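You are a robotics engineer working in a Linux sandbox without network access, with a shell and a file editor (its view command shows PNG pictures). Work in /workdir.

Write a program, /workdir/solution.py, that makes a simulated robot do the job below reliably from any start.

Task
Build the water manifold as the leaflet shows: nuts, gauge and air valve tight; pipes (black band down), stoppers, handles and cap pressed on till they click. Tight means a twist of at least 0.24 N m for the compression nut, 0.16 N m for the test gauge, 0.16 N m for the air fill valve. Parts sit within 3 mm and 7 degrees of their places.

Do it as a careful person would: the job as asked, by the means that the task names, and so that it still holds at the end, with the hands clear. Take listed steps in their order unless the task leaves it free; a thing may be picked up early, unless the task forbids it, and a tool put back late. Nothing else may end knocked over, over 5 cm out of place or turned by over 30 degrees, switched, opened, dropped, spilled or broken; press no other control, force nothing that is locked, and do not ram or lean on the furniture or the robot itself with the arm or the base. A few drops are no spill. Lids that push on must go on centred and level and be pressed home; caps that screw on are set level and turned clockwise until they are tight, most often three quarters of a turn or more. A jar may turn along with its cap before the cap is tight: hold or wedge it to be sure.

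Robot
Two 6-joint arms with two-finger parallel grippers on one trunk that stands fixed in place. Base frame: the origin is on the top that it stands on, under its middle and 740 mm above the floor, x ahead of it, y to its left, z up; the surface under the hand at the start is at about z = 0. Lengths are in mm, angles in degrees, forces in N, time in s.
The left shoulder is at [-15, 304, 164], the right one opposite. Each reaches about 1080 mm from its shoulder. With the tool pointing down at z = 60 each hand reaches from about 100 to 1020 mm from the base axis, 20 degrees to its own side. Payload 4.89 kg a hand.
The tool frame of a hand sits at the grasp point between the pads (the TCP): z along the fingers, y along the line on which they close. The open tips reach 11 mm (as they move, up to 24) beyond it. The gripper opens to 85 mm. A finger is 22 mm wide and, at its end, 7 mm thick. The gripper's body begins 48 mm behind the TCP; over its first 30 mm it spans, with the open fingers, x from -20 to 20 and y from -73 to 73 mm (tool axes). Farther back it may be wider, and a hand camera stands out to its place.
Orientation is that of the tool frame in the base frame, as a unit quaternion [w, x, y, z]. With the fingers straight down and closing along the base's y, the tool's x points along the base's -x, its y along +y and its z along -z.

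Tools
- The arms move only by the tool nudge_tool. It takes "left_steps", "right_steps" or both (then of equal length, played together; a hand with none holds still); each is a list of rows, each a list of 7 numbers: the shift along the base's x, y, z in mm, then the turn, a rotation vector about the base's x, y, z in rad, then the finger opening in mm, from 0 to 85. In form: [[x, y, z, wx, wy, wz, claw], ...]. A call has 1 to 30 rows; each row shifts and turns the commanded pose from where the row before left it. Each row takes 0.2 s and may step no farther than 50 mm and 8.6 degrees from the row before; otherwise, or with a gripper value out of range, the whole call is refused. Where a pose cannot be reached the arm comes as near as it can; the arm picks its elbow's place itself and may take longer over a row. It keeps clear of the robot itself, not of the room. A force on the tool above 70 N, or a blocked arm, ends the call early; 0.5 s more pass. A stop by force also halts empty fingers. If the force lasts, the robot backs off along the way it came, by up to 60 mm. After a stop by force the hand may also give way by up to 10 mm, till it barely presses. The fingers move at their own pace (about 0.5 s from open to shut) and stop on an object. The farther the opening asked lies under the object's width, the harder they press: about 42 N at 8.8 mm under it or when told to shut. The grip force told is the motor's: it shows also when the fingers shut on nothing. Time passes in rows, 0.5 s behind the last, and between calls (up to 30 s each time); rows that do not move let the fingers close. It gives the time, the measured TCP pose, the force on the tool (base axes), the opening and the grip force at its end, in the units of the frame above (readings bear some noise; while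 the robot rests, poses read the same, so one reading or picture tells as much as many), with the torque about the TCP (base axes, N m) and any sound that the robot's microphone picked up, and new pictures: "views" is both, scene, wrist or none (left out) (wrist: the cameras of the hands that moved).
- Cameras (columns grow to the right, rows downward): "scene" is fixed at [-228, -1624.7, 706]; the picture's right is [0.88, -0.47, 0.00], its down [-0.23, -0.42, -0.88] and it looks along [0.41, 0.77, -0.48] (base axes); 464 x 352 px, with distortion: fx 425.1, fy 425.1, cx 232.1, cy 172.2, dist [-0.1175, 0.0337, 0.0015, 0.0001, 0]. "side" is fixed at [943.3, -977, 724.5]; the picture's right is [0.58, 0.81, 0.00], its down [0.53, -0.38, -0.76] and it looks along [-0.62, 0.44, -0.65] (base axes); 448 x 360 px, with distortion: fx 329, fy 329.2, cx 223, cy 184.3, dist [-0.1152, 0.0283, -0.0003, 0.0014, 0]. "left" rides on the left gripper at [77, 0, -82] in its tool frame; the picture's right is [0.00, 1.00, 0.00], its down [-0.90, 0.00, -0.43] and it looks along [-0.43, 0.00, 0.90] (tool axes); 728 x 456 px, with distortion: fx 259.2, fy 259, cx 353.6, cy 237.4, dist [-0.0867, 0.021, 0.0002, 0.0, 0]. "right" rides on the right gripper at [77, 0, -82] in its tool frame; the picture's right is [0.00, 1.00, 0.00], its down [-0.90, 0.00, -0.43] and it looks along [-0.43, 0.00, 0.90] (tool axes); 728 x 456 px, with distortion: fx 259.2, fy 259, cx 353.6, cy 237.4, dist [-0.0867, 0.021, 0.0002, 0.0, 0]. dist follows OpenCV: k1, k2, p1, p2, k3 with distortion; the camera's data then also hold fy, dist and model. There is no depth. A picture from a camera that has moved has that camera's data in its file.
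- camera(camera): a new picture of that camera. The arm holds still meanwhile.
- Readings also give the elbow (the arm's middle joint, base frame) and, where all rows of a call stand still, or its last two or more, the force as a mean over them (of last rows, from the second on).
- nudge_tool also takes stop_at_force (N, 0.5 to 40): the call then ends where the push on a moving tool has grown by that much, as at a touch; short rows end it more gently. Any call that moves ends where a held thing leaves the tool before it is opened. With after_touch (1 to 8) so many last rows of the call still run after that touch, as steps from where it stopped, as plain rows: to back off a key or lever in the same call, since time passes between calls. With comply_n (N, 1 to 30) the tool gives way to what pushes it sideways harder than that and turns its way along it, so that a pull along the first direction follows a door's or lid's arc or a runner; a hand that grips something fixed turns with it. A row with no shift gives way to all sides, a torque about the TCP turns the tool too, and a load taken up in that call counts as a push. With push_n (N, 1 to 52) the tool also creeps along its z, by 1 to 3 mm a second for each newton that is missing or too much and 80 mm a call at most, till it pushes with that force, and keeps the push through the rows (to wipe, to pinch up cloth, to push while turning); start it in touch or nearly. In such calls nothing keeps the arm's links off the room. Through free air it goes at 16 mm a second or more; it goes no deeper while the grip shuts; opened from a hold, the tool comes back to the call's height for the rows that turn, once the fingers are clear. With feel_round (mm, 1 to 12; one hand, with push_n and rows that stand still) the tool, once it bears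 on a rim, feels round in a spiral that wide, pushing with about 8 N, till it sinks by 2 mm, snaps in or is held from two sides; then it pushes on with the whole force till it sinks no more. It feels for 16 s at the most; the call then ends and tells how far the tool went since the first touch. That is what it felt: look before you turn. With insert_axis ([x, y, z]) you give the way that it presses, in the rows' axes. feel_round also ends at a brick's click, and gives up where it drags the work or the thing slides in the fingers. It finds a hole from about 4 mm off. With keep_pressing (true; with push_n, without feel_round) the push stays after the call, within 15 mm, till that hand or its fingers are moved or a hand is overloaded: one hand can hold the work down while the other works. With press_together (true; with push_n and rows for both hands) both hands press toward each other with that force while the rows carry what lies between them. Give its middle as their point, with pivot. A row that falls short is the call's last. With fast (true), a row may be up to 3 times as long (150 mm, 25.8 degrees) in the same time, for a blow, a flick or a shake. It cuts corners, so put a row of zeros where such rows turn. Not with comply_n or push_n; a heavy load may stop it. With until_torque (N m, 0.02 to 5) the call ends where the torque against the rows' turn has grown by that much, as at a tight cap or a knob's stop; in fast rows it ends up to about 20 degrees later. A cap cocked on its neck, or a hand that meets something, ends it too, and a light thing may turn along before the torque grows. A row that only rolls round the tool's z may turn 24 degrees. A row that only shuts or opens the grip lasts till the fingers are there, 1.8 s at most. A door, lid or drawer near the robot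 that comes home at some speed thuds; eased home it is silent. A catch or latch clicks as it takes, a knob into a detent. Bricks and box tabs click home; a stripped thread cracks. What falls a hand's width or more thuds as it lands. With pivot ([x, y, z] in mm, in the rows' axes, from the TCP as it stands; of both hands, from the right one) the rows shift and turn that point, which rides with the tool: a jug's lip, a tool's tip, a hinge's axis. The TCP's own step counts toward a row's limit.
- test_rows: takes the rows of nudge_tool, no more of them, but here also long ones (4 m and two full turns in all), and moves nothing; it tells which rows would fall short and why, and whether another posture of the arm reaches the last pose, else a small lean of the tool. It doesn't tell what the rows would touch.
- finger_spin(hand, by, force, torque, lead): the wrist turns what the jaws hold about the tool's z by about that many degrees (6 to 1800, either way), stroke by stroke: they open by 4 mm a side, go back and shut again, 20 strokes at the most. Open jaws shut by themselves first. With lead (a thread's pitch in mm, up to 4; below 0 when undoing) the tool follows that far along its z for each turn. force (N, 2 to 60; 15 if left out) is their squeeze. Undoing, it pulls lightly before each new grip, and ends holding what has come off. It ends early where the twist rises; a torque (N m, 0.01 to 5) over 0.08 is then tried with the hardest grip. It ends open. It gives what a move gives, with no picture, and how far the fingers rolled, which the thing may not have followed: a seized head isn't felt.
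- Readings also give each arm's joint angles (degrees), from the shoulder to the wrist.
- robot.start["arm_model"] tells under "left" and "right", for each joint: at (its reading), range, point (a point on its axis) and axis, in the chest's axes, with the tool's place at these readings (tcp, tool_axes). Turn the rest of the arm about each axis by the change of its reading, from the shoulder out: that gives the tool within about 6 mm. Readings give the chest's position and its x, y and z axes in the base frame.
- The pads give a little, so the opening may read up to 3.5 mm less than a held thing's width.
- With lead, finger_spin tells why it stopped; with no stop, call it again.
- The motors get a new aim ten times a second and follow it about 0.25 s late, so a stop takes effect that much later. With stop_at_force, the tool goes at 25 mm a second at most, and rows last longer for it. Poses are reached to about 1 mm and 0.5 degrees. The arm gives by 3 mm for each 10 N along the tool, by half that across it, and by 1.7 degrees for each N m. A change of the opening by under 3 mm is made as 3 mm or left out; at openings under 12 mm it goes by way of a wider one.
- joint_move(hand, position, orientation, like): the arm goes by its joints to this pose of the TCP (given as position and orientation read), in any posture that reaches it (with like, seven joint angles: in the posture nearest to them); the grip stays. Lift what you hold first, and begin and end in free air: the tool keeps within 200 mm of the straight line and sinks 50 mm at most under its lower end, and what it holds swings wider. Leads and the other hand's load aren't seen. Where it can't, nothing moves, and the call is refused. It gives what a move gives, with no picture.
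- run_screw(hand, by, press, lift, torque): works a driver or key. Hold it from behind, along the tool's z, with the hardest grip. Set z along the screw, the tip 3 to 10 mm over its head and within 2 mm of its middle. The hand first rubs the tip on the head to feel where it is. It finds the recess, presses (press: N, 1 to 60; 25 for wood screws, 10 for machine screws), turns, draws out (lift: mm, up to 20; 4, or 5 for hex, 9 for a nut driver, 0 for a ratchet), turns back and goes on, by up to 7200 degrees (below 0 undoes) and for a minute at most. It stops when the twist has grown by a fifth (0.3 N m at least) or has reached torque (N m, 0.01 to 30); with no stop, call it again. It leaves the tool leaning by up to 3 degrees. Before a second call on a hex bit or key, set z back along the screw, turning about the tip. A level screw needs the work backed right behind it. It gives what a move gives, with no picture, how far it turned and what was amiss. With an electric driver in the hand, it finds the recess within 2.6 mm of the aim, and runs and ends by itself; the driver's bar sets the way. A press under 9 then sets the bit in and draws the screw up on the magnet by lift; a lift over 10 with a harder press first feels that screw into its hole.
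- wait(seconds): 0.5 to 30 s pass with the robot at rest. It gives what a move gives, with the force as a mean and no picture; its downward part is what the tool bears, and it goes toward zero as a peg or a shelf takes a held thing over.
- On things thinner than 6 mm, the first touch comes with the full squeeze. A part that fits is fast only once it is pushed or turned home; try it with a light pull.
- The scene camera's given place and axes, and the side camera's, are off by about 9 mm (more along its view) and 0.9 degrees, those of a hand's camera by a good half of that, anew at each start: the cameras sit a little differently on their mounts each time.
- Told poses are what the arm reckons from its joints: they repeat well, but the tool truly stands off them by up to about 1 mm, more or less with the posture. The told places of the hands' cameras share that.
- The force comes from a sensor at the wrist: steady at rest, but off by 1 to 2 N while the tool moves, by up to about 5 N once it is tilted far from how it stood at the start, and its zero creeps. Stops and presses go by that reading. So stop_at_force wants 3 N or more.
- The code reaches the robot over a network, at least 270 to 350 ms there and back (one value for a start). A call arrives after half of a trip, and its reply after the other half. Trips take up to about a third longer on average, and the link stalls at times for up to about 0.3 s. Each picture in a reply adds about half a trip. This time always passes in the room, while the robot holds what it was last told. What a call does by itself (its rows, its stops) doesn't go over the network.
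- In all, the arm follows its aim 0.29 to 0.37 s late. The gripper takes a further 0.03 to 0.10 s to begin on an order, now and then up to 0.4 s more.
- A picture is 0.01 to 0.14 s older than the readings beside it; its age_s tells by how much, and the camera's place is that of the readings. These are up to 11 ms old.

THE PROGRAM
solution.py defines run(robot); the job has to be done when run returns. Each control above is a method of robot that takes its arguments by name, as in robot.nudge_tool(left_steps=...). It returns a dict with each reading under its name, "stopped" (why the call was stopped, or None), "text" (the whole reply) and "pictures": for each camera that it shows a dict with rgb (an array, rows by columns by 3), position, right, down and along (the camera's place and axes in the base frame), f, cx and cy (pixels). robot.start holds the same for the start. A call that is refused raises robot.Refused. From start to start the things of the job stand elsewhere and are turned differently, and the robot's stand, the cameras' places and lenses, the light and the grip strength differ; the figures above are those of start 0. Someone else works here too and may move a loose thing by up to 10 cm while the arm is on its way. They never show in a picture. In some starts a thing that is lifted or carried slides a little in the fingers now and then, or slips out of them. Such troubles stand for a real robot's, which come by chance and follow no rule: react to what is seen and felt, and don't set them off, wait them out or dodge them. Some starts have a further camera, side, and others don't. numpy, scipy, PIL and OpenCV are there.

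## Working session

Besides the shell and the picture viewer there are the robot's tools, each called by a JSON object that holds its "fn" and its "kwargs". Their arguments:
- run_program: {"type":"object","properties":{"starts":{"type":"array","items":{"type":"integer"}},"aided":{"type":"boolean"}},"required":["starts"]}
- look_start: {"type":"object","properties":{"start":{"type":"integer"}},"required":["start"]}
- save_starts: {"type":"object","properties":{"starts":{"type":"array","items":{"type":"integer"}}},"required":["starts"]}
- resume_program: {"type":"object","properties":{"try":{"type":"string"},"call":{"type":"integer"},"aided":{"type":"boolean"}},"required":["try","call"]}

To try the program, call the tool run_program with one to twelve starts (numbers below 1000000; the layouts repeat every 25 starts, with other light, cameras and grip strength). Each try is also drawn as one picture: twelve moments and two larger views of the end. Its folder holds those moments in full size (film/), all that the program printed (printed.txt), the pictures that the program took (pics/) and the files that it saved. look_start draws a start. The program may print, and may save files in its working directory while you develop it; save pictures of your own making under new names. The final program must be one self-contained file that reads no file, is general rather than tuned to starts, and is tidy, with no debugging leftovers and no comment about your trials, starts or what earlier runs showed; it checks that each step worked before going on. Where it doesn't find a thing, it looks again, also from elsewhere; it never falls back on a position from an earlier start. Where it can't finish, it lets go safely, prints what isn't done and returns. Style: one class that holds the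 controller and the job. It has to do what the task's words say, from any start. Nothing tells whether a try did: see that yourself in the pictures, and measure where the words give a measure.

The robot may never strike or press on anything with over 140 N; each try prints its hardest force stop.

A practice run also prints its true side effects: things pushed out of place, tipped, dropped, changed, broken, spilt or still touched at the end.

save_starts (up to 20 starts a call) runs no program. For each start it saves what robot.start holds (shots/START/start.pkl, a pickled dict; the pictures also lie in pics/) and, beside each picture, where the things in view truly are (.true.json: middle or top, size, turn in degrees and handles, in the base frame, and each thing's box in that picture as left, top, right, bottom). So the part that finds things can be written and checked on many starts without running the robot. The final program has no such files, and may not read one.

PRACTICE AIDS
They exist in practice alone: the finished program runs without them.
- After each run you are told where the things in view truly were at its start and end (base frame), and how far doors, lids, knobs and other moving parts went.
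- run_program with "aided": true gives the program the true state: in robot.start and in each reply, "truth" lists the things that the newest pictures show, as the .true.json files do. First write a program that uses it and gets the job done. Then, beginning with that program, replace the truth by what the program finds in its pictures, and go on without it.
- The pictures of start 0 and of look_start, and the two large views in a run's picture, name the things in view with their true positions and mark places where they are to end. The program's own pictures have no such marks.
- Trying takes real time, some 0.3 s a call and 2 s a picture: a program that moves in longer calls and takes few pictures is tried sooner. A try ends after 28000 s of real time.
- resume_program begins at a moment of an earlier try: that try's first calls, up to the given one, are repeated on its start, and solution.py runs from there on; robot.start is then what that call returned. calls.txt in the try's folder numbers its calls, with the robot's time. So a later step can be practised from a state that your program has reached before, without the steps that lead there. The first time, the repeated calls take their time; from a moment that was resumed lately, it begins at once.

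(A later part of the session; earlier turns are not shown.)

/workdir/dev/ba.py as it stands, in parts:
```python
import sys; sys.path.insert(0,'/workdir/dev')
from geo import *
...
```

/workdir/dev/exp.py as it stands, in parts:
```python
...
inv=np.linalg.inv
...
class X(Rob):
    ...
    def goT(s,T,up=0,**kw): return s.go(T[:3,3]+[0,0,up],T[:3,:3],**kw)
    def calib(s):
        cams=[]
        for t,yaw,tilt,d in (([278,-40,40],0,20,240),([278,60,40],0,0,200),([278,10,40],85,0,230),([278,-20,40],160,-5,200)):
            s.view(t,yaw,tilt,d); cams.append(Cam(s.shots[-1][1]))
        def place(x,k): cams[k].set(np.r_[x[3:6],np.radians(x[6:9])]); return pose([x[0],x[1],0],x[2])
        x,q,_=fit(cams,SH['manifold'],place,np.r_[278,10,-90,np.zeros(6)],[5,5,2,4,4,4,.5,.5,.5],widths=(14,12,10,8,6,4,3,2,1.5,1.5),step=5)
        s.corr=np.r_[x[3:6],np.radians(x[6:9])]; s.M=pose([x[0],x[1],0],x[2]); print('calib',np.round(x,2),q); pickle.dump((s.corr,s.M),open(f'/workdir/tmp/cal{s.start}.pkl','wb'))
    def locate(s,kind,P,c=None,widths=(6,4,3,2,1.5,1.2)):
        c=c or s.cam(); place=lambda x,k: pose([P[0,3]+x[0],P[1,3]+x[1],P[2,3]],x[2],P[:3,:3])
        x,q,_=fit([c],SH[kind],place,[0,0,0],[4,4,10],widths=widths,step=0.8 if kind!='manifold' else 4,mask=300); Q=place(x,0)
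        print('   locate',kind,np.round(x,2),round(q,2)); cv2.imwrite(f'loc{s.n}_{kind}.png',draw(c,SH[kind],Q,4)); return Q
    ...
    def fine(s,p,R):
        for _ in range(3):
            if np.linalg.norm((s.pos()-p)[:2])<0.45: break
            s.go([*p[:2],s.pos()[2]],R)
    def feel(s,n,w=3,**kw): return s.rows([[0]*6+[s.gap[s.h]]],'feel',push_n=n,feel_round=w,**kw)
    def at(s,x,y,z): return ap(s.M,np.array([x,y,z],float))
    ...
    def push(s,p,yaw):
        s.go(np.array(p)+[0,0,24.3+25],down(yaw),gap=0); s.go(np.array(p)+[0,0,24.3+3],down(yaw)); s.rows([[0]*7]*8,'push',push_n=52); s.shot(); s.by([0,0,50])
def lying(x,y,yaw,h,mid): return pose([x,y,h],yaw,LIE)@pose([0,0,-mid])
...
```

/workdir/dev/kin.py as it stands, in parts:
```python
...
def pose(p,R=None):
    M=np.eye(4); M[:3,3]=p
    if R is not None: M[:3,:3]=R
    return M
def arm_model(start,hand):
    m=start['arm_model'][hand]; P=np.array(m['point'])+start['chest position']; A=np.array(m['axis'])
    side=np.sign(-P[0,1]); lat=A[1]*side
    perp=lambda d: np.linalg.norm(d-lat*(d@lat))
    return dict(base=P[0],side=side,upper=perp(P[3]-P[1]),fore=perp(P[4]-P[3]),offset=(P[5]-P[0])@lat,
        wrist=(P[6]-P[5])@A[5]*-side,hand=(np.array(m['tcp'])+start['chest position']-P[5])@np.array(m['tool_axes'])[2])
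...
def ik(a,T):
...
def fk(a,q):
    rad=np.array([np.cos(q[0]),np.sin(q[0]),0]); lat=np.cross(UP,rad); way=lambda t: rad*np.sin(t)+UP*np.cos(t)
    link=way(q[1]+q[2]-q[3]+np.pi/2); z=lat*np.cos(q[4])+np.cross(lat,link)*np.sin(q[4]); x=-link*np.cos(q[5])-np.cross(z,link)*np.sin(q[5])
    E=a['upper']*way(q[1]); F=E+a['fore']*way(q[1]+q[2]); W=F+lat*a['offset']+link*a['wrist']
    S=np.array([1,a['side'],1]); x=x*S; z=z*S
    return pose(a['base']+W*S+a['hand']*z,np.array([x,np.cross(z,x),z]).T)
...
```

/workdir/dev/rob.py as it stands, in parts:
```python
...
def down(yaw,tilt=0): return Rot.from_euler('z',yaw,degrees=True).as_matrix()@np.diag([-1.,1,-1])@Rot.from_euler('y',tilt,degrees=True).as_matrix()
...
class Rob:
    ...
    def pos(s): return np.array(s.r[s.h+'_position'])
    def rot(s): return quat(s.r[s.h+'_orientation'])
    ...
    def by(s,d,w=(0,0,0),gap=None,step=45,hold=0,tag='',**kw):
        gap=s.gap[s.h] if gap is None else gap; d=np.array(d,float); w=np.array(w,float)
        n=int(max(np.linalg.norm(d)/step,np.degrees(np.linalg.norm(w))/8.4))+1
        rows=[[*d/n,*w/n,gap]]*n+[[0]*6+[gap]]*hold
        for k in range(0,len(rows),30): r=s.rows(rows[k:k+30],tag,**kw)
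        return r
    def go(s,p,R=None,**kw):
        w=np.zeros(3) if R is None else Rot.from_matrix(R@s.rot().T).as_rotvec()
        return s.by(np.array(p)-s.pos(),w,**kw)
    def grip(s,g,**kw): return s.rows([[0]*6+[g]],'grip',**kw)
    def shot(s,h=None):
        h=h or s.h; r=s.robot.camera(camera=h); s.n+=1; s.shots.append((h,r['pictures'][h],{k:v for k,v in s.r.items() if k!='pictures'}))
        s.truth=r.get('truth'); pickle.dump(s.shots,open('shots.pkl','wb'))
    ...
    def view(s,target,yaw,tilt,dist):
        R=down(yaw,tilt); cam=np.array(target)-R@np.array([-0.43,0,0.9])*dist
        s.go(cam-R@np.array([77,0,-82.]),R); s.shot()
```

```bash
cd /workdir; cat >> dev/exp.py <<'E'
import kin
def tool(at,az,lean,side,grip):
    """hand leaning towards azimuth az; side=1: camera above; grip: tool-frame point put at 'at'"""
    u=np.array([np.cos(np.radians(az)),np.sin(np.radians(az)),0]); l=np.radians(lean); z=-np.cos(l)*kin.UP-np.sin(l)*u; x=side*(np.sin(l)*kin.UP-np.cos(l)*u)
    R=np.array([x,np.cross(z,x),z]).T; return pose(np.array(at)-R@grip,0,R)
class Y(X):
    def arm(s): return kin.arm_model(s.robot.start,s.h) if 'arm_model' in s.robot.start else None
    def ok(s,T):
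        q=kin.ik(s.arm(),T); return q is not None and (q>kin.LOW).all() and (q<kin.HIGH).all()
    def path(s,T0,T,gap):
        a=s.arm(); q0=kin.ik(a,T0); q1=kin.ik(a,T)
        for n in range(1,200):
            P=[kin.fk(a,q0+(q1-q0)*t) for t in np.linspace(0,1,n+1)]
            rows=[[*(B[:3,3]-A[:3,3]),*Rot.from_matrix(B[:3,:3]@A[:3,:3].T).as_rotvec(),gap] for A,B in zip(P,P[1:])]; r=np.array(rows)
            if np.linalg.norm(r[:,:3],axis=1).max()<48 and np.linalg.norm(r[:,3:6],axis=1).max()<0.147: return rows
    def travel(s,T,z=None,gap=None):
        gap=s.gap[s.h] if gap is None else gap
        if z and s.pos()[2]<z-5: s.go([*s.pos()[:2],z])
        A=T.copy(); A[2,3]=max(z or 0,T[2,3]); rows=s.path(s.T(),A,gap)
        for k in range(0,len(rows),30): s.rows(rows[k:k+30],'travel')
        if A[2,3]>T[2,3]: s.goT(T)
    def take(s,kind,P,G,gap,look=55,sq=0,z=210):
        T=G(P); assert s.ok(T),np.degrees(kin.ik(s.arm(),T)); A=T.copy(); A[2,3]+=look; s.travel(A,z,gap); P=s.locate(kind,P); T=G(P); s.goT(T); s.grip(sq)
        H=inv(s.T())@P; H[1,3]=0; print('   held',np.round(H[:3,3],1)); s.shot(); return H
    def bring(s,H,P,up=4,z=230):
        T=P@inv(H); assert s.ok(T),np.degrees(kin.ik(s.arm(),T)); A=T.copy(); A[2,3]+=up; s.travel(A,z); s.fine(T[:3,3],T[:3,:3]); s.shot(); return T
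    def facing(s,H,at,az):
        """upright pose of the held part with the hand's x pointing towards az"""
        x=H[0,:3]; return pose(at,az-np.degrees(np.arctan2(x[1],x[0])))
    def pipe(s,name,x):
        P=pose([*{'white':(477,171),'red':(471,221),'blue':(466,271)}[name],8])
        H=s.take('pipe',P,lambda P:pose(P[:3,3]+[0,0,44],0,down(96)),35,look=80)
        s.bring(H,s.facing(H,s.at(x,12.5,84),-90),z=215); s.feel(50); s.tell(name+' pex'); s.grip(30); s.by([0,0,90])
    def drop(s,kind,p,x):
        h,g,sq={'ring':(26,34,14),'nut':(33,48,0)}[kind]
        H=s.take(kind,pose([*p,0]),lambda P:pose(P[:3,3]+[0,0,h],0,down(90)),g,sq=sq)
        T=s.bring(H,s.facing(H,s.at(x,12.5,158),-90),z=225); s.go([*T[:2,3],113],step=4,stop_at_force=4,tag='down'); s.shot(); s.grip(g-4); s.shot(); s.tell(kind); s.by([0,0,90])
    def strokes(s,C,az0,sweep,lean,side,grip,count,gap,sq,word,tq=0.3,pitch=1.5,rate=8.4):
        C=np.array(C,float); grip=np.array(grip,float); T=tool(C,az0,lean,side,grip); A=T.copy(); A[:3,3]-=T[:3,2]*50
        s.travel(A,230,gap); s.goT(T,step=5,stop_at_force=6); s.shot(); s.tell(word)
        for i in range(count):
            s.grip(sq); n=int(np.ceil(sweep/rate)); R0=s.rot()
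            r=s.rows([[0,0,0,0,0,-np.radians(sweep)/n,sq]]*n,'turn',pivot=list(map(float,s.rot()@grip)),until_torque=tq)
            w=Rot.from_matrix(R0@s.rot().T).as_rotvec(); print('   turned',round(np.degrees(w[2]),1)); s.shot(); s.tell(word)
            if r['stopped']: return True
            C[2]-=pitch*sweep/360; T=tool(C,az0,lean,side,grip)
            s.grip(gap); s.by(C-(s.pos()+s.rot()@grip),Rot.from_matrix(T[:3,:3]@s.rot().T).as_rotvec(),pivot=list(map(float,s.rot()@grip)))
    def tell(s,word):
        for t in s.truth or []:
            if (word in t['name'] and (t['centre'][2]>30 or word!='nut')) or 'manifold' in t['name']: print('   truth',t['name'],t['centre'],t['yaw'],t['tilt'])
E
cat > solution.py <<'E'
import sys; sys.path.insert(0,'/workdir/dev')
from exp import *
def run(robot):
    n=int(os.getcwd().split('start')[-1]); sys.stdout=open('log.txt','w',buffering=1); k=n//25
    b=Y(robot,'left'); b.start=n; b.go([420,560,330],down(0)); b.h='right'; b.go([400,-144,290],down(0))
    if k==6:
        out=[]
        for r in (105,125,150,180,220,260):
          for lean,daz in [(0,0),(0,90)]+[(l,d) for l in (15,30,45) for d in (-90,-60,-30,0,30,60,90)]:
            for side in (1,-1):
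                if side<0 and lean>30: continue
                T=tool([60+r*np.cos(.5),-420+r*np.sin(.5),8],np.degrees(.5)+daz,lean,side,[0,0,18]); A=T.copy(); A[2,3]=200
                if not(b.ok(T) and b.ok(A)): continue
                rows=[[*(A[:3,3]-b.pos())*0,0,0,0,45]][:0]; a=b.arm(); q0=kin.ik(a,b.T()); q1=kin.ik(a,A)
                P=[kin.fk(a,q0+(q1-q0)*t) for t in np.linspace(0,1,9)]+[T]
                rows=[[*map(float,B[:3,3]-A[:3,3]),*map(float,Rot.from_matrix(B[:3,:3]@A[:3,:3].T).as_rotvec()),45] for A,B in zip(P,P[1:])]
                t=time.time(); rep=robot.test_rows(right_steps=rows); print(r,lean,daz,side,np.round(np.degrees(kin.ik(a,T))),round(time.time()-t,1),rep['text'][:300].replace('\n',' | '),[x for x in rep] if not out else '')
                out.append((r,lean,daz,side,T,rep['text'])); pickle.dump(out,open('probe.pkl','wb'))
        return
    b.calib()
    if k==1:
        b.pipe('blue',65); b.drop('ring',(420,-244),65); b.drop('nut',(130,-91),65)
        b.strokes(b.at(65,12.5,78),-30,120,27,-1,[3,0,15],12,44,0,'nut',rate=8.4)
    if k==2:
        b.pipe('white',0); b.drop('ring',(420,-244),0); b.drop('nut',(130,-91),0)
        b.strokes(b.at(0,12.5,78),-130,100,50,1,[0,0,15],14,44,29,'nut',rate=8.4)
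    if k==3:
        b.pipe('white',0); P=lying(453.5,62.5,17-90,10.1,13.5)
        if P[0,2]>0: P=lying(453.5,62.5,17+90,10.1,13.5)
        G=lambda P:tool(ap(P,np.array([0,0,20.5])),np.degrees(np.arctan2(P[1,2],P[0,2])),50,1,[-3,0,17])
        H=b.take('stopper',P,G,34); b.by([0,0,200]); T=b.bring(H,b.facing(H,b.at(0,12.5,158),180),z=260); b.tell('stopper')
        b.feel(45,insert_axis=[0,0,-1]); b.shot(); b.tell('stopper')
        b.grip(34); b.by(-T[:3,2]*30+[0,0,40]); b.shot(); b.tell('stopper'); b.travel(pose(b.at(0,12.5,260),0,down(0))); b.push(b.at(0,12.5,176),0); b.shot(); b.tell('stopper')
    if k==4 or k==0:
        P=lying(435.5,10,-97,7,9.5)
        G=lambda P:tool(ap(P,np.array([0,0,12.])),np.degrees(np.arctan2(P[1,2],P[0,2])),45,1,[-3,0,14.5])
        H=b.take('handle',P,G,56); b.by([0,0,150])
        if k==4:
            T=b.bring(H,b.facing(H,b.at(-65,-32.5,58.2),180),z=170); b.tell('red valve'); b.feel(45,insert_axis=[0,0,-1]); b.shot(); b.tell('red valve')
            b.grip(52); b.by([0,0,60]); b.shot(); b.tell('red valve')
        else:
            T=b.bring(H,b.facing(H,[400,-70,0],-90),up=5,z=170); b.by([0,0,-8],step=1.5,stop_at_force=3); P=b.T()@H; b.grip(54); b.by([0,0,60]); b.shot(); b.tell('red valve')
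            P=pose([*P[:2,3],0],np.degrees(np.arctan2(P[1,0],P[0,0])))
            H=b.take('handle',P,lambda P:pose(P[:3,3]+[0,0,28],0,down((np.degrees(np.arctan2(P[1,0],P[0,0])))%180-90)),54,z=100)
            T=b.bring(H,b.facing(H,b.at(-65,-32.5,58.2),180),z=170); b.tell('red valve'); b.feel(45); b.shot(); b.tell('red valve'); b.grip(52); b.by([0,0,60]); b.shot(); b.tell('red valve')
        b.travel(pose(b.at(-65,-32.5,150),0,down(90))); b.push(b.at(-65,-32.5,66),90); b.shot(); b.tell('red valve')
    if k==5:
        b.go([400,-400,300]); b.h='left'; b.travel(pose([400,200,300],0,down(0))); b.calib()
        P=lying(145.3,183.6,-142.8,11.7,14); az=lambda P:np.degrees(np.arctan2(P[1,2],P[0,2])); print('az',az(P))
        G=lambda P:tool(ap(P,np.array([0,0,9.])),az(P),0,1 if b.ok(tool(P[:3,3],az(P),0,1,[0,0,15])) else -1,[0,0,15])
        H=b.take('valve',P,G,40); Q=lying(400,120,-90,11.7,14)
        if Q[0,2]>0: Q=lying(400,120,90,11.7,14)
        b.bring(H,Q,z=200); b.by([0,0,-8],step=1.5,stop_at_force=3); b.grip(36); b.by([0,0,60])
        H=b.take('valve',Q,lambda P:tool(ap(P,np.array([0,0,10.])),az(P),45,1,[-2,0,17]),40,z=100); b.by([0,0,120])
        b.bring(H,b.facing(H,[400,150,0],90),up=5,z=130); b.by([0,0,-9],step=1.5,stop_at_force=3); P=b.T()@H; b.grip(38); b.by([0,0,60]); b.shot()
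        P=pose([*P[:2,3],0],np.degrees(np.arctan2(P[1,0],P[0,0])))
        def G(P): a=np.degrees(np.arctan2(P[1,0],P[0,0]))+90; return pose(P[:3,3]+[0,0,28],0,down((a+30)%60-30))
        H=b.take('valve',P,G,40,z=100); b.bring(H,b.facing(H,b.at(-130,12.5,63),180),z=170); b.feel(8); b.shot(); z=b.pos()[2]; b.grip(36); b.shot(); b.by([0,0,60]); b.shot()
        b.strokes(b.at(-130,12.5,z-20),60,120,0,1,[0,0,20],12,36,20,'valve',tq=0.22,pitch=1,rate=15); b.grip(36); b.by([0,0,80]); b.shot()
        H=b.take('cap',pose([205,240.3,0]),lambda P:pose(P[:3,3]+[0,0,28],0,down(0)),30); b.bring(H,b.facing(H,b.at(-130,12.5,101),180),z=170); b.feel(45); b.shot(); b.grip(28); b.by([0,0,50]); b.shot()
        b.view(b.at(-130,12.5,80),0,-15,130)
    if k==7:
        H=b.take('gauge',pose([358,-413.5,0]),lambda P:pose(P[:3,3]+[0,0,48],0,down(0)),75,look=80)
        b.bring(H,b.facing(H,b.at(135,12.5,62),180),z=200); b.feel(8); b.shot(); z=b.pos()[2]; b.grip(62); b.shot(); b.by([0,0,60]); b.shot()
        b.strokes(b.at(135,12.5,z-16),60,120,0,1,[0,0,16],12,62,48,'gauge',tq=0.22,pitch=1,rate=15)
        for tq in (.1,.1,.1): b.rows([[0,0,0,0,0,-.02,0]]*20,'more',until_torque=tq); b.shot(); b.tell('x')
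E
python3 -c "import solution"
```

```text
(no output)
```

{"fn": "run_program", "kwargs": {"starts": [1,26,51,76,101,126,151,176]}}

```text
start 1: the program ran to its end; ended at 88 s after 51 calls; force stops 0; side effects: none; picture: runs/008_start1/film.png
truly, at the start (base frame, mm): water manifold middle [278.0, 10.0, 42.0], turned -90.0 degrees; compression ring middle [486.0, -316.0, 5.0], turned -98.0 degrees; compression ring middle [420.0, -244.0, 5.0], turned -83.0 degrees; compression ring middle [459.0, -243.0, 5.0], turned 112.0 degrees; red pex pipe middle [471.0, 221.0, 53.0], turned -83.0 degrees; compression nut middle [130.0, -91.0, 11.0], turned -138.0 degrees; pipe stopper middle [160.0, 71.0, 11.0], turned 48.0 degrees; red valve handle middle [436.0, 11.0, 7.0], turned -97.0 degrees; white pex pipe middle [477.0, 171.0, 53.0], turned -83.0 degrees; compression nut middle [86.0, -153.0, 11.0], turned 15.0 degrees; pipe stopper middle [136.0, 276.0, 11.0], turned 22.0 degrees; white valve handle middle [128.0, -12.0, 7.0], turned 59.0 degrees; blue pex pipe middle [466.0, 271.0, 53.0], turned -83.0 degrees; compression nut middle [227.0, -336.0, 11.0], turned -5.0 degrees; pipe stopper middle [454.0, 63.0, 11.0], turned 17.0 degrees; blue valve handle middle [423.0, -166.0, 7.0], turned 127.0 degrees
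truly, at the end (base frame, mm): water manifold middle [277.0, 10.0, 42.0], turned -90.0 degrees; compression ring middle [486.0, -316.0, 5.0], turned -98.0 degrees; compression ring middle [420.0, -244.0, 5.0], turned -83.0 degrees; compression ring middle [459.0, -243.0, 5.0], turned 112.0 degrees; red pex pipe middle [471.0, 221.0, 53.0], turned -83.0 degrees; compression nut middle [130.0, -91.0, 11.0], turned -138.0 degrees; pipe stopper middle [160.0, 71.0, 11.0], turned 48.0 degrees; red valve handle middle [245.0, 75.0, 60.0], turned -89.0 degrees; white pex pipe middle [477.0, 171.0, 53.0], turned -83.0 degrees; compression nut middle [86.0, -153.0, 11.0], turned 15.0 degrees; pipe stopper middle [136.0, 276.0, 11.0], turned 22.0 degrees; white valve handle middle [128.0, -12.0, 7.0], turned 59.0 degrees; blue pex pipe middle [466.0, 271.0, 53.0], turned -83.0 degrees; compression nut middle [227.0, -336.0, 11.0], turned -5.0 degrees; pipe stopper middle [454.0, 63.0, 11.0], turned 17.0 degrees; blue valve handle middle [423.0, -166.0, 7.0], turned 127.0 degrees

start 26: the program ran to its end; ended at 236 s after 116 calls; force stops 0; side effects: pm nut0 is still touched; picture: runs/008_start26/film.png
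truly, at the start (base frame, mm): water manifold middle [278.0, 10.0, 42.0], turned -90.0 degrees; compression ring middle [486.0, -316.0, 5.0], turned -98.0 degrees; compression ring middle [420.0, -244.0, 5.0], turned -83.0 degrees; compression ring middle [459.0, -243.0, 5.0], turned 112.0 degrees; red pex pipe middle [471.0, 221.0, 53.0], turned -83.0 degrees; compression nut middle [130.0, -91.0, 11.0], turned -138.0 degrees; pipe stopper middle [160.0, 71.0, 11.0], turned 48.0 degrees; red valve handle middle [436.0, 11.0, 7.0], turned -97.0 degrees; white pex pipe middle [477.0, 171.0, 53.0], turned -83.0 degrees; compression nut middle [86.0, -153.0, 11.0], turned 15.0 degrees; pipe stopper middle [136.0, 276.0, 11.0], turned 22.0 degrees; white valve handle middle [128.0, -12.0, 7.0], turned 59.0 degrees; blue pex pipe middle [466.0, 271.0, 53.0], turned -83.0 degrees; compression nut middle [227.0, -336.0, 11.0], turned -5.0 degrees; pipe stopper middle [454.0, 63.0, 11.0], turned 17.0 degrees; blue valve handle middle [423.0, -166.0, 7.0], turned 127.0 degrees
truly, at the end (base frame, mm): water manifold middle [276.0, 9.0, 42.0], turned -91.0 degrees; compression ring middle [486.0, -316.0, 5.0], turned -98.0 degrees; compression ring middle [289.0, -56.0, 72.0], turned -93.0 degrees; compression ring middle [459.0, -243.0, 5.0], turned 112.0 degrees; red pex pipe middle [471.0, 221.0, 53.0], turned -83.0 degrees; compression nut middle [288.0, -56.0, 70.0], turned -10.0 degrees; pipe stopper middle [160.0, 71.0, 11.0], turned 48.0 degrees; red valve handle middle [436.0, 11.0, 7.0], turned -97.0 degrees; white pex pipe middle [477.0, 171.0, 53.0], turned -83.0 degrees; compression nut middle [86.0, -153.0, 11.0], turned 15.0 degrees; pipe stopper middle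 [136.0, 276.0, 11.0], turned 22.0 degrees; white valve handle middle [128.0, -12.0, 7.0], turned 59.0 degrees; blue pex pipe middle [288.0, -56.0, 113.0], turned -91.0 degrees; compression nut middle [227.0, -336.0, 11.0], turned -5.0 degrees; pipe stopper middle [454.0, 63.0, 11.0], turned 17.0 degrees; blue valve handle middle [423.0, -166.0, 7.0], turned 127.0 degrees

start 51: the program ran to its end; ended at 200 s after 139 calls; force stops 0; side effects: none; picture: runs/008_start51/film.png
truly, at the start (base frame, mm): water manifold middle [278.0, 10.0, 42.0], turned -90.0 degrees; compression ring middle [486.0, -316.0, 5.0], turned -98.0 degrees; compression ring middle [420.0, -244.0, 5.0], turned -83.0 degrees; compression ring middle [459.0, -243.0, 5.0], turned 112.0 degrees; red pex pipe middle [471.0, 221.0, 53.0], turned -83.0 degrees; compression nut middle [130.0, -91.0, 11.0], turned -138.0 degrees; pipe stopper middle [160.0, 71.0, 11.0], turned 48.0 degrees; red valve handle middle [436.0, 11.0, 7.0], turned -97.0 degrees; white pex pipe middle [477.0, 172.0, 53.0], turned -83.0 degrees; compression nut middle [86.0, -153.0, 11.0], turned 15.0 degrees; pipe stopper middle [135.0, 276.0, 11.0], turned 22.0 degrees; white valve handle middle [128.0, -12.0, 7.0], turned 59.0 degrees; blue pex pipe middle [466.0, 271.0, 53.0], turned -83.0 degrees; compression nut middle [227.0, -336.0, 11.0], turned -5.0 degrees; pipe stopper middle [454.0, 63.0, 11.0], turned 18.0 degrees; blue valve handle middle [423.0, -165.0, 7.0], turned 127.0 degrees
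truly, at the end (base frame, mm): water manifold middle [279.0, 10.0, 42.0], turned -90.0 degrees; compression ring middle [486.0, -316.0, 5.0], turned -98.0 degrees; compression ring middle [291.0, 10.0, 73.0], turned -90.0 degrees; compression ring middle [456.0, -243.0, 5.0], turned 112.0 degrees; red pex pipe middle [471.0, 221.0, 53.0], turned -83.0 degrees; compression nut middle [291.0, 10.0, 76.0], turned -134.0 degrees; pipe stopper middle [160.0, 71.0, 11.0], turned 48.0 degrees; red valve handle middle [436.0, 11.0, 7.0], turned -97.0 degrees; white pex pipe middle [291.0, 10.0, 114.0], turned -89.0 degrees; compression nut middle [86.0, -153.0, 11.0], turned 15.0 degrees; pipe stopper middle [135.0, 276.0, 11.0], turned 22.0 degrees; white valve handle middle [128.0, -12.0, 7.0], turned 59.0 degrees; blue pex pipe middle [466.0, 271.0, 53.0], turned -83.0 degrees; compression nut middle [227.0, -336.0, 11.0], turned -5.0 degrees; pipe stopper middle [454.0, 63.0, 11.0], turned 18.0 degrees; blue valve handle middle [423.0, -165.0, 7.0], turned 127.0 degrees

start 76: the program crashed; ended at 38 s after 25 calls; force stops 0; side effects: none; picture: runs/008_start76/film.png
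truly, at the start (base frame, mm): water manifold middle [278.0, 10.0, 42.0], turned -90.0 degrees; compression ring middle [486.0, -316.0, 5.0], turned -98.0 degrees; compression ring middle [420.0, -244.0, 5.0], turned -83.0 degrees; compression ring middle [459.0, -243.0, 5.0], turned 112.0 degrees; red pex pipe middle [471.0, 221.0, 53.0], turned -83.0 degrees; compression nut middle [130.0, -91.0, 11.0], turned -138.0 degrees; pipe stopper middle [160.0, 71.0, 11.0], turned 48.0 degrees; red valve handle middle [436.0, 11.0, 7.0], turned -97.0 degrees; white pex pipe middle [477.0, 172.0, 53.0], turned -83.0 degrees; compression nut middle [86.0, -153.0, 11.0], turned 15.0 degrees; pipe stopper middle [135.0, 276.0, 11.0], turned 22.0 degrees; white valve handle middle [128.0, -12.0, 7.0], turned 59.0 degrees; blue pex pipe middle [466.0, 271.0, 53.0], turned -83.0 degrees; compression nut middle [227.0, -336.0, 11.0], turned -5.0 degrees; pipe stopper middle [454.0, 63.0, 11.0], turned 18.0 degrees; blue valve handle middle [423.0, -165.0, 7.0], turned 127.0 degrees
truly, at the end (base frame, mm): water manifold middle [278.0, 10.0, 42.0], turned -90.0 degrees; compression ring middle [486.0, -316.0, 5.0], turned -98.0 degrees; compression ring middle [420.0, -244.0, 5.0], turned -83.0 degrees; compression ring middle [459.0, -243.0, 5.0], turned 112.0 degrees; red pex pipe middle [471.0, 221.0, 53.0], turned -83.0 degrees; compression nut middle [130.0, -91.0, 11.0], turned -138.0 degrees; pipe stopper middle [160.0, 71.0, 11.0], turned 48.0 degrees; red valve handle middle [436.0, 11.0, 7.0], turned -97.0 degrees; white pex pipe middle [290.0, 10.0, 113.0], turned -89.0 degrees; compression nut middle [86.0, -153.0, 11.0], turned 15.0 degrees; pipe stopper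 middle [135.0, 276.0, 11.0], turned 22.0 degrees; white valve handle middle [128.0, -12.0, 7.0], turned 59.0 degrees; blue pex pipe middle [466.0, 271.0, 53.0], turned -83.0 degrees; compression nut middle [227.0, -336.0, 11.0], turned -5.0 degrees; pipe stopper middle [454.0, 63.0, 11.0], turned 18.0 degrees; blue valve handle middle [423.0, -165.0, 7.0], turned 127.0 degrees
Traceback (most recent call last):
  File "solution.py", line 31, in run
    H=b.take('stopper',P,G,34); b.by([0,0,200]); T=b.bring(H,b.facing(H,b.at(0,12.5,158),180),z=260); b.tell('stopper')
  File "/workdir/dev/exp.py", line 74, in take
    T=G(P); assert s.ok(T),np.degrees(kin.ik(s.arm(),T)); A=T.copy(); A[2,3]+=look; s.travel(A,z,gap); P=s.locate(kind,P); T=G(P); s.goT(T); s.grip(sq)
                   ~~~~^^^
AssertionError: [  48.17545553   40.68557569  124.44286381  210.68581423  113.36273985
 -158.74845589]

start 101: the program ran to its end; ended at 55 s after 33 calls; force stops 0; side effects: none; picture: runs/008_start101/film.png
truly, at the start (base frame, mm): water manifold middle [278.0, 10.0, 42.0], turned -90.0 degrees; compression ring middle [486.0, -316.0, 5.0], turned -98.0 degrees; compression ring middle [420.0, -244.0, 5.0], turned -83.0 degrees; compression ring middle [459.0, -243.0, 5.0], turned 112.0 degrees; red pex pipe middle [471.0, 221.0, 53.0], turned -83.0 degrees; compression nut middle [130.0, -91.0, 11.0], turned -138.0 degrees; pipe stopper middle [160.0, 71.0, 11.0], turned 48.0 degrees; red valve handle middle [436.0, 11.0, 7.0], turned -97.0 degrees; white pex pipe middle [477.0, 172.0, 53.0], turned -83.0 degrees; compression nut middle [86.0, -153.0, 11.0], turned 15.0 degrees; pipe stopper middle [135.0, 276.0, 11.0], turned 22.0 degrees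; white valve handle middle [128.0, -12.0, 7.0], turned 59.0 degrees; blue pex pipe middle [466.0, 271.0, 53.0], turned -83.0 degrees; compression nut middle [227.0, -336.0, 11.0], turned -5.0 degrees; pipe stopper middle [454.0, 63.0, 11.0], turned 18.0 degrees; blue valve handle middle [423.0, -165.0, 7.0], turned 127.0 degrees
truly, at the end (base frame, mm): water manifold middle [277.0, 10.0, 42.0], turned -90.0 degrees; compression ring middle [486.0, -316.0, 5.0], turned -98.0 degrees; compression ring middle [420.0, -244.0, 5.0], turned -83.0 degrees; compression ring middle [459.0, -243.0, 5.0], turned 112.0 degrees; red pex pipe middle [471.0, 221.0, 53.0], turned -83.0 degrees; compression nut middle [130.0, -91.0, 11.0], turned -138.0 degrees; pipe stopper middle [160.0, 71.0, 11.0], turned 48.0 degrees; red valve handle middle [245.0, 75.0, 60.0], turned 90.0 degrees; white pex pipe middle [477.0, 172.0, 53.0], turned -83.0 degrees; compression nut middle [86.0, -153.0, 11.0], turned 15.0 degrees; pipe stopper middle [135.0, 276.0, 11.0], turned 22.0 degrees; white valve handle middle [128.0, -12.0, 7.0], turned 59.0 degrees; blue pex pipe middle [466.0, 271.0, 53.0], turned -83.0 degrees; compression nut middle [227.0, -336.0, 11.0], turned -5.0 degrees; pipe stopper middle [450.0, 75.0, 11.0], turned 108.0 degrees; blue valve handle middle [423.0, -165.0, 7.0], turned 127.0 degrees

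start 126: the program crashed; ended at 63 s after 36 calls; force stops 1, the hardest at 70 N; side effects: none; picture: runs/008_start126/film.png
truly, at the start (base frame, mm): water manifold middle [278.0, 10.0, 42.0], turned -90.0 degrees; compression ring middle [486.0, -316.0, 5.0], turned -98.0 degrees; compression ring middle [420.0, -244.0, 5.0], turned -83.0 degrees; compression ring middle [459.0, -243.0, 5.0], turned 112.0 degrees; red pex pipe middle [471.0, 221.0, 53.0], turned -83.0 degrees; compression nut middle [130.0, -91.0, 11.0], turned -138.0 degrees; pipe stopper middle [160.0, 71.0, 11.0], turned 48.0 degrees; red valve handle middle [436.0, 11.0, 7.0], turned -97.0 degrees; white pex pipe middle [477.0, 171.0, 53.0], turned -83.0 degrees; compression nut middle [86.0, -153.0, 11.0], turned 15.0 degrees; pipe stopper middle [136.0, 276.0, 11.0], turned 22.0 degrees; white valve handle middle [128.0, -12.0, 7.0], turned 59.0 degrees; blue pex pipe middle [466.0, 271.0, 53.0], turned -83.0 degrees; compression nut middle [227.0, -336.0, 11.0], turned -5.0 degrees; pipe stopper middle [454.0, 63.0, 11.0], turned 17.0 degrees; blue valve handle middle [423.0, -166.0, 7.0], turned 127.0 degrees
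truly, at the end (base frame, mm): water manifold middle [278.0, 10.0, 42.0], turned -90.0 degrees; compression ring middle [486.0, -316.0, 5.0], turned -98.0 degrees; compression ring middle [420.0, -244.0, 5.0], turned -83.0 degrees; compression ring middle [459.0, -243.0, 5.0], turned 112.0 degrees; red pex pipe middle [472.0, 221.0, 53.0], turned -83.0 degrees; compression nut middle [130.0, -91.0, 11.0], turned -138.0 degrees; pipe stopper middle [160.0, 71.0, 11.0], turned 48.0 degrees; red valve handle middle [436.0, 11.0, 7.0], turned -97.0 degrees; white pex pipe middle [477.0, 172.0, 53.0], turned -83.0 degrees; compression nut middle [86.0, -153.0, 11.0], turned 15.0 degrees; pipe stopper middle [136.0, 276.0, 11.0], turned 22.0 degrees; white valve handle middle [128.0, -12.0, 7.0], turned 59.0 degrees; blue pex pipe middle [466.0, 271.0, 53.0], turned -83.0 degrees; compression nut middle [227.0, -336.0, 11.0], turned -5.0 degrees; pipe stopper middle [454.0, 63.0, 11.0], turned 17.0 degrees; blue valve handle middle [423.0, -166.0, 7.0], turned 127.0 degrees
Traceback (most recent call last):
  File "solution.py", line 54, in run
    H=b.take('valve',Q,lambda P:tool(ap(P,np.array([0,0,10.])),az(P),45,1,[-2,0,17]),40,z=100); b.by([0,0,120])
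  File "/workdir/dev/exp.py", line 74, in take
    T=G(P); assert s.ok(T),np.degrees(kin.ik(s.arm(),T)); A=T.copy(); A[2,3]+=look; s.travel(A,z,gap); P=s.locate(kind,P); T=G(P); s.goT(T); s.grip(sq)
                   ~~~~^^^
AssertionError: [  38.44386551   31.49166243  146.63469179  216.19502921  116.08103764
 -150.69328674]

start 151: the program ran to its end; ended at 37 s after 121 calls; force stops 0; side effects: none; picture: runs/008_start151/film.png
truly, at the start (base frame, mm): water manifold middle [278.0, 10.0, 42.0], turned -90.0 degrees; compression ring middle [486.0, -316.0, 5.0], turned -98.0 degrees; compression ring middle [420.0, -244.0, 5.0], turned -83.0 degrees; compression ring middle [459.0, -243.0, 5.0], turned 112.0 degrees; red pex pipe middle [471.0, 221.0, 53.0], turned -83.0 degrees; compression nut middle [130.0, -91.0, 11.0], turned -138.0 degrees; pipe stopper middle [160.0, 71.0, 11.0], turned 48.0 degrees; red valve handle middle [436.0, 11.0, 7.0], turned -97.0 degrees; white pex pipe middle [477.0, 172.0, 53.0], turned -83.0 degrees; compression nut middle [86.0, -153.0, 11.0], turned 15.0 degrees; pipe stopper middle [135.0, 276.0, 11.0], turned 22.0 degrees; white valve handle middle [128.0, -12.0, 7.0], turned 59.0 degrees; blue pex pipe middle [466.0, 271.0, 53.0], turned -83.0 degrees; compression nut middle [227.0, -336.0, 11.0], turned -5.0 degrees; pipe stopper middle [454.0, 63.0, 11.0], turned 18.0 degrees; blue valve handle middle [423.0, -165.0, 7.0], turned 127.0 degrees
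truly, at the end (base frame, mm): water manifold middle [278.0, 10.0, 42.0], turned -90.0 degrees; compression ring middle [486.0, -316.0, 5.0], turned -98.0 degrees; compression ring middle [420.0, -244.0, 5.0], turned -83.0 degrees; compression ring middle [459.0, -243.0, 5.0], turned 112.0 degrees; red pex pipe middle [471.0, 221.0, 53.0], turned -83.0 degrees; compression nut middle [130.0, -91.0, 11.0], turned -138.0 degrees; pipe stopper middle [160.0, 71.0, 11.0], turned 48.0 degrees; red valve handle middle [436.0, 11.0, 7.0], turned -97.0 degrees; white pex pipe middle [477.0, 172.0, 53.0], turned -83.0 degrees; compression nut middle [86.0, -153.0, 11.0], turned 15.0 degrees; pipe stopper middle [135.0, 276.0, 11.0], turned 22.0 degrees; white valve handle middle [128.0, -12.0, 7.0], turned 59.0 degrees; blue pex pipe middle [466.0, 271.0, 53.0], turned -83.0 degrees; compression nut middle [227.0, -336.0, 11.0], turned -5.0 degrees; pipe stopper middle [454.0, 63.0, 11.0], turned 18.0 degrees; blue valve handle middle [423.0, -165.0, 7.0], turned 127.0 degrees

start 176: the program ran to its end; ended at 143 s after 84 calls; force stops 0; side effects: pm gauge is still touched; picture: runs/008_start176/film.png
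truly, at the start (base frame, mm): water manifold middle [278.0, 10.0, 42.0], turned -90.0 degrees; compression ring middle [486.0, -316.0, 5.0], turned -98.0 degrees; compression ring middle [420.0, -244.0, 5.0], turned -83.0 degrees; compression ring middle [459.0, -243.0, 5.0], turned 112.0 degrees; red pex pipe middle [471.0, 221.0, 53.0], turned -83.0 degrees; compression nut middle [130.0, -91.0, 11.0], turned -138.0 degrees; pipe stopper middle [160.0, 71.0, 11.0], turned 48.0 degrees; red valve handle middle [436.0, 11.0, 7.0], turned -97.0 degrees; white pex pipe middle [477.0, 171.0, 53.0], turned -83.0 degrees; compression nut middle [86.0, -153.0, 11.0], turned 15.0 degrees; pipe stopper middle [136.0, 276.0, 11.0], turned 22.0 degrees; white valve handle middle [128.0, -12.0, 7.0], turned 59.0 degrees; blue pex pipe middle [466.0, 271.0, 53.0], turned -83.0 degrees; compression nut middle [227.0, -336.0, 11.0], turned -5.0 degrees; pipe stopper middle [454.0, 63.0, 11.0], turned 17.0 degrees; blue valve handle middle [423.0, -166.0, 7.0], turned 127.0 degrees
truly, at the end (base frame, mm): water manifold middle [276.0, 11.0, 42.0], turned -91.0 degrees; compression ring middle [486.0, -316.0, 5.0], turned -98.0 degrees; compression ring middle [420.0, -244.0, 5.0], turned -83.0 degrees; compression ring middle [459.0, -243.0, 5.0], turned 112.0 degrees; red pex pipe middle [471.0, 221.0, 53.0], turned -83.0 degrees; compression nut middle [130.0, -91.0, 11.0], turned -138.0 degrees; pipe stopper middle [160.0, 71.0, 11.0], turned 48.0 degrees; red valve handle middle [436.0, 11.0, 7.0], turned -97.0 degrees; white pex pipe middle [477.0, 171.0, 53.0], turned -83.0 degrees; compression nut middle [86.0, -153.0, 11.0], turned 15.0 degrees; pipe stopper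 middle [136.0, 276.0, 11.0], turned 22.0 degrees; white valve handle middle [128.0, -12.0, 7.0], turned 59.0 degrees; blue pex pipe middle [466.0, 271.0, 53.0], turned -83.0 degrees; compression nut middle [227.0, -336.0, 11.0], turned -5.0 degrees; pipe stopper middle [454.0, 63.0, 11.0], turned 17.0 degrees; blue valve handle middle [423.0, -166.0, 7.0], turned 127.0 degrees
```

```bash
cd /workdir; cat > dev/lg.sh <<'E'
#!/bin/bash
# compact log view: lg.sh file from [to]
awk -v a=$2 -v b=${3:-9999} '/^[0-9]+ /{n=$1} n>=a&&n<=b' $1 | sed -E 's/ \([0-9.]+s\)//; s/head pan, tilt: \[[^]]*\]( \| )?//; s/stops so far: [0-9]+, the hardest at [0-9]+ N( \| )?//; s/; the commanded pose.*//; s/the right tool went since the first touch/went/; s/the left tool went since the first touch/went/; s/ \((right|left) hand\)//; s/, /,/g; s/\.0\b//g; s/truth water manifold/M/; s/truth compression //' | cut -c1-${W:-230}
E
chmod +x dev/lg.sh; dev/lg.sh runs/008_start26/log.txt 38
```

```text
39 grip 67.2 [288.9,-54.3,183] F [0.4,0.5,0] T [-0.03,0.05,0] g 30.4 0.1 
41  69.4 [289,-54.1,273] F [0.1,-0.2,-0.3] T [0.04,0.01,-0.01] g 30.4 0.1 
42 travel 71.2 [130.2,-91.3,210.4] F [0.7,0.3,0.1] T [-0.01,0.11,0.02] g 48.4 0 
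43  72.9 [129.8,-90.6,88.3] F [0.4,0.2,0] T [0,0.06,0.03] g 48.4 0 
   locate nut [-0.96 -0.05  0.7 ] 0.57
45  74.9 [128.4,-91.5,32.5] F [0.3,-0.2,-0.1] T [0.03,0.06,0.01] g 48.4 0.1 
46 grip 77.2 [128.5,-91.3,32.6] F [-0.3,0.4,0.4] T [-0.06,-0.01,0] g 31.6 63.8 
   held [-0.3  0.  32.6]
48  79.9 [128.8,-91.9,225.4] F [0.2,0.1,-0.7] T [-0.01,0.03,-0.01] g 31.6 63.5 
49 travel 81.8 [289.3,-55.4,224.4] F [-0.2,0.5,-0.4] T [-0.05,-0.04,0] g 31.6 63.9 
50  83.1 [288.3,-54.4,195.3] F [0.3,0,0] T [0.02,0.05,0] g 31.6 63.8 
51  84.3 [288.6,-56.1,194.6] F [0.4,0.2,-0.5] T [-0.01,0.06,0.01] g 31.6 63.7 
52  85.6 [289.8,-55.6,194.6] F [-0.1,0.2,-0.4] T [-0.02,0,0] g 31.6 63.6 
53  86.8 [288.4,-55,195] F [0.4,0.4,-0.6] T [-0.04,0.08,0] g 31.6 64.6 
55 down 90.3 [289.2,-55.1,164] F [0,-0.3,0.9] T [-0.02,0.01,0.01] g 31.6 63.5 stopped in row 10: the force on the tool changed by as much as was asked
57 grip 92.5 [288.3,-55.4,163.8] F [0.7,0.1,0.6] T [0,0.08,0.01] g 44.9 0 
59  94.7 [288.6,-55.3,253.4] F [0.1,0.4,-0.2] T [-0.03,0.03,-0.01] g 44.9 0 
60 travel 97.5 [312.3,-68,230.9] F [0.1,0.9,-1.1] T [-0.07,0.05,0.09] g 44.9 0 
61  99.2 [312.4,-68.9,136.8] F [0.4,1,-0.8] T [-0.08,0.07,0.09] g 44.9 0.1 
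62  102.3 [292.2,-56.7,93.4] F [0.3,1.1,-0.5] T [-0.09,0.06,0.11] g 44.9 0.1 
64 grip 104.3 [292.6,-56.4,93.8] F [1.5,3.1,0] T [-0.06,0.03,0.08] g 33.6 64.5 
65 turn 108.4 [286.4,-56.8,93.3] F [7.7,-4.6,3.3] T [0.28,0.43,0.11] g 33.6 65 
   turned 120
67 grip 110.8 [286.3,-56.8,93.3] F [0.6,-0.9,1.6] T [0.1,0.2,0.09] g 44.9 0.2 
68  114.8 [290.9,-56.3,91.5] F [0.4,1,-0.7] T [-0.07,0.08,0.1] g 44.9 0 
69 grip 117 [290.4,-56.9,91.3] F [1.2,-3.1,-0.8] T [0,0.08,0.09] g 31.2 64.1 
70 turn 121.1 [284.3,-57.3,90.8] F [5.7,-4.9,1.4] T [0.15,0.3,0.09] g 31.2 64.3 
   turned 119.9
72 grip 123.5 [284.3,-57.3,90.8] F [0.6,-0.8,1.7] T [0.08,0.2,0.08] g 44.4 0.1 
73  127.5 [291.8,-56.4,93.3] F [0.4,1,-1.2] T [-0.07,0.11,0.11] g 44.4 0.1 
74 grip 129.7 [290.1,-58.1,92.9] F [-3.5,-4.5,1] T [-0.21,0.21,0.15] g 33.1 64.5 
75 turn 133.8 [285.2,-57.4,92.5] F [1.1,-5.7,1.6] T [0.13,0.58,0.13] g 31.2 64.5 
   turned 120.2
77 grip 136.2 [285.2,-57.4,92.4] F [0.5,-1.6,1.5] T [0.19,0.18,0.13] g 44.4 0.1 
78  140.2 [292.3,-56.7,91.9] F [0.3,1.1,-1.3] T [-0.08,0.12,0.1] g 44.4 0.1 
79 grip 142.4 [291.1,-58,91.6] F [-2.6,-4.2,-1] T [-0.14,0.24,0.15] g 33.1 64.7 
80 turn 147.4 [285.1,-57.2,91.1] F [1,-2.9,1.5] T [-0.09,0.15,0.12] g 31.2 65 
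   turned 120
82 grip 150.7 [284.9,-56.3,92.1] F [0,-1.2,1.4] T [0.12,0.1,0.08] g 44.4 0 
83  154.7 [292.1,-58,89.8] F [0,0.9,-1.5] T [-0.05,0.06,0.09] g 44.4 0.1 
84 grip 156.9 [291.9,-58.4,89.8] F [0,0.8,-1.2] T [-0.07,0.06,0.1] g 33.6 64 
85 turn 161 [283.5,-58.6,89.4] F [-5.2,-3,1.3] T [0.03,0.25,0.13] g 33.6 64 
   turned 120.1
87 grip 163.4 [283.5,-58.6,89.4] F [0.4,-0.9,1.1] T [0.12,0.14,0.09] g 44.4 0.1 
88  167.6 [293.2,-57.2,91.7] F [0.5,0.8,-1.1] T [-0.04,0.13,0.11] g 44.4 0.1 
89 grip 169.7 [292.8,-58.3,91.4] F [-1.3,-3.2,-0.3] T [-0.11,0.09,0.14] g 33.6 64.9 
90 turn 173.8 [284.2,-57.9,90.7] F [-5.8,-7,1.1] T [0.13,0.34,0.12] g 33.6 64.7 
   turned 119.4
92 grip 176.3 [284.2,-57.9,90.6] F [0.2,-0.8,1.3] T [0.09,0.13,0.06] g 44.9 0.3 
93  180.3 [294.7,-55.5,89.8] F [-0.1,0.7,-0.6] T [-0.05,0.04,0.09] g 44.4 0.1 
94 grip 181.8 [293.2,-57.7,89.5] F [-3,-6.4,-0.6] T [-0.16,0.16,0.15] g 31.2 65.1 
95 turn 185.8 [286.5,-57.2,88.7] F [-0.9,-6.5,1.4] T [0.22,0.45,0.14] g 31.2 64.3 
   turned 120.1
97 grip 187.8 [287.1,-55.7,90.3] F [0.3,-1.2,1.3] T [0.13,0.13,0.08] g 44.4 0 
98  191.9 [293.1,-57.3,88] F [0.3,0.6,-1] T [-0.01,0.08,0.09] g 44.4 0 
99 grip 193.3 [293.6,-56.8,88.4] F [1.8,3,0.2] T [-0.02,0.02,0.1] g 33.6 65 
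100 turn 197.5 [287.2,-56.7,88] F [4.7,1.5,1.5] T [0.06,0.28,0.14] g 33.6 64.3 
   turned 120
102 grip 200 [287.1,-56.7,87.9] F [0.5,-1,1.5] T [0.11,0.18,0.1] g 44.4 0.1 
103  204 [291.9,-56.6,89.6] F [0.3,0.7,-0.8] T [-0.04,0.09,0.09] g 44.4 0.1 
104 grip 206.4 [292.4,-56.3,90] F [2.7,5.6,-1] T [-0.05,0.14,0.07] g 33.6 64.3 
105 turn 210.5 [286.1,-57.7,89.4] F [5.3,-0.5,1.7] T [0.15,0.23,0.11] g 33.6 64.2 
   turned 119.8
107 grip 212.5 [285,-57.2,90.4] F [0.5,-1.1,1.1] T [0.12,0.16,0.1] g 44.9 0 
108  216.6 [292.1,-56.9,88.5] F [0.5,0.8,-0.9] T [-0.05,0.1,0.1] g 44.9 0.2 
109 grip 218.7 [291.6,-58.1,88.3] F [-0.9,-3.6,-0.2] T [-0.13,0.34,0.18] g 31.2 64.1 
110 turn 222.8 [285.3,-58.2,87.8] F [1.9,-7.4,1.9] T [0.35,0.25,0.13] g 31.2 64.9 
   turned 120.5
112 grip 225.8 [285.2,-58.2,87.7] F [0.7,-1,1.2] T [0.11,0.17,0.1] g 44.4 0.1 
113  229.9 [292.1,-56.2,88.4] F [0.3,0.9,-1.4] T [-0.04,0.12,0.1] g 44.4 0.1 
114 grip 232.1 [289.9,-56.7,88.1] F [-4.6,-2.3,0.3] T [-0.06,0.07,0.13] g 31.2 55 
115 turn 235 [287.7,-57.6,87.9] F [-2.8,2.2,0.7] T [0.06,0.22,-0.51] g 31.2 55.5 stopped in row 11: the torque grew by the amount asked
   turned 72
```

```bash
cd /workdir; grep -E "truth compression nut|turned" runs/008_start26/log.txt | tr '\n' ' ' | sed 's/truth compression nut//g; s/  */ /g' | cut -c1-1500; echo; ls runs/008_start26/pics/*right.png | wc -l; python3 - <<'E'
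import pickle,sys,cv2,numpy as np
S=pickle.load(open('/workdir/runs/008_start26/shots.pkl','rb'))
print(len(S))
idx=[12,13,14,15,16,17,19,22,25,28]
ims=[cv2.resize(S[i][1]['rgb'][130:350,230:490,::-1],None,fx=1.5,fy=1.5,interpolation=cv2.INTER_CUBIC) for i in idx]
cv2.imwrite('/workdir/tmp/a.png',np.vstack([np.hstack(ims[:5]),np.hstack(ims[5:])]))
E
```

```text
 turned 120.0 turned 119.9 turned 120.2 turned 120.0 turned 120.1 turned 119.4 turned 120.1 turned 120.0 turned 119.8 turned 120.5 turned 72.0 

30
29
```

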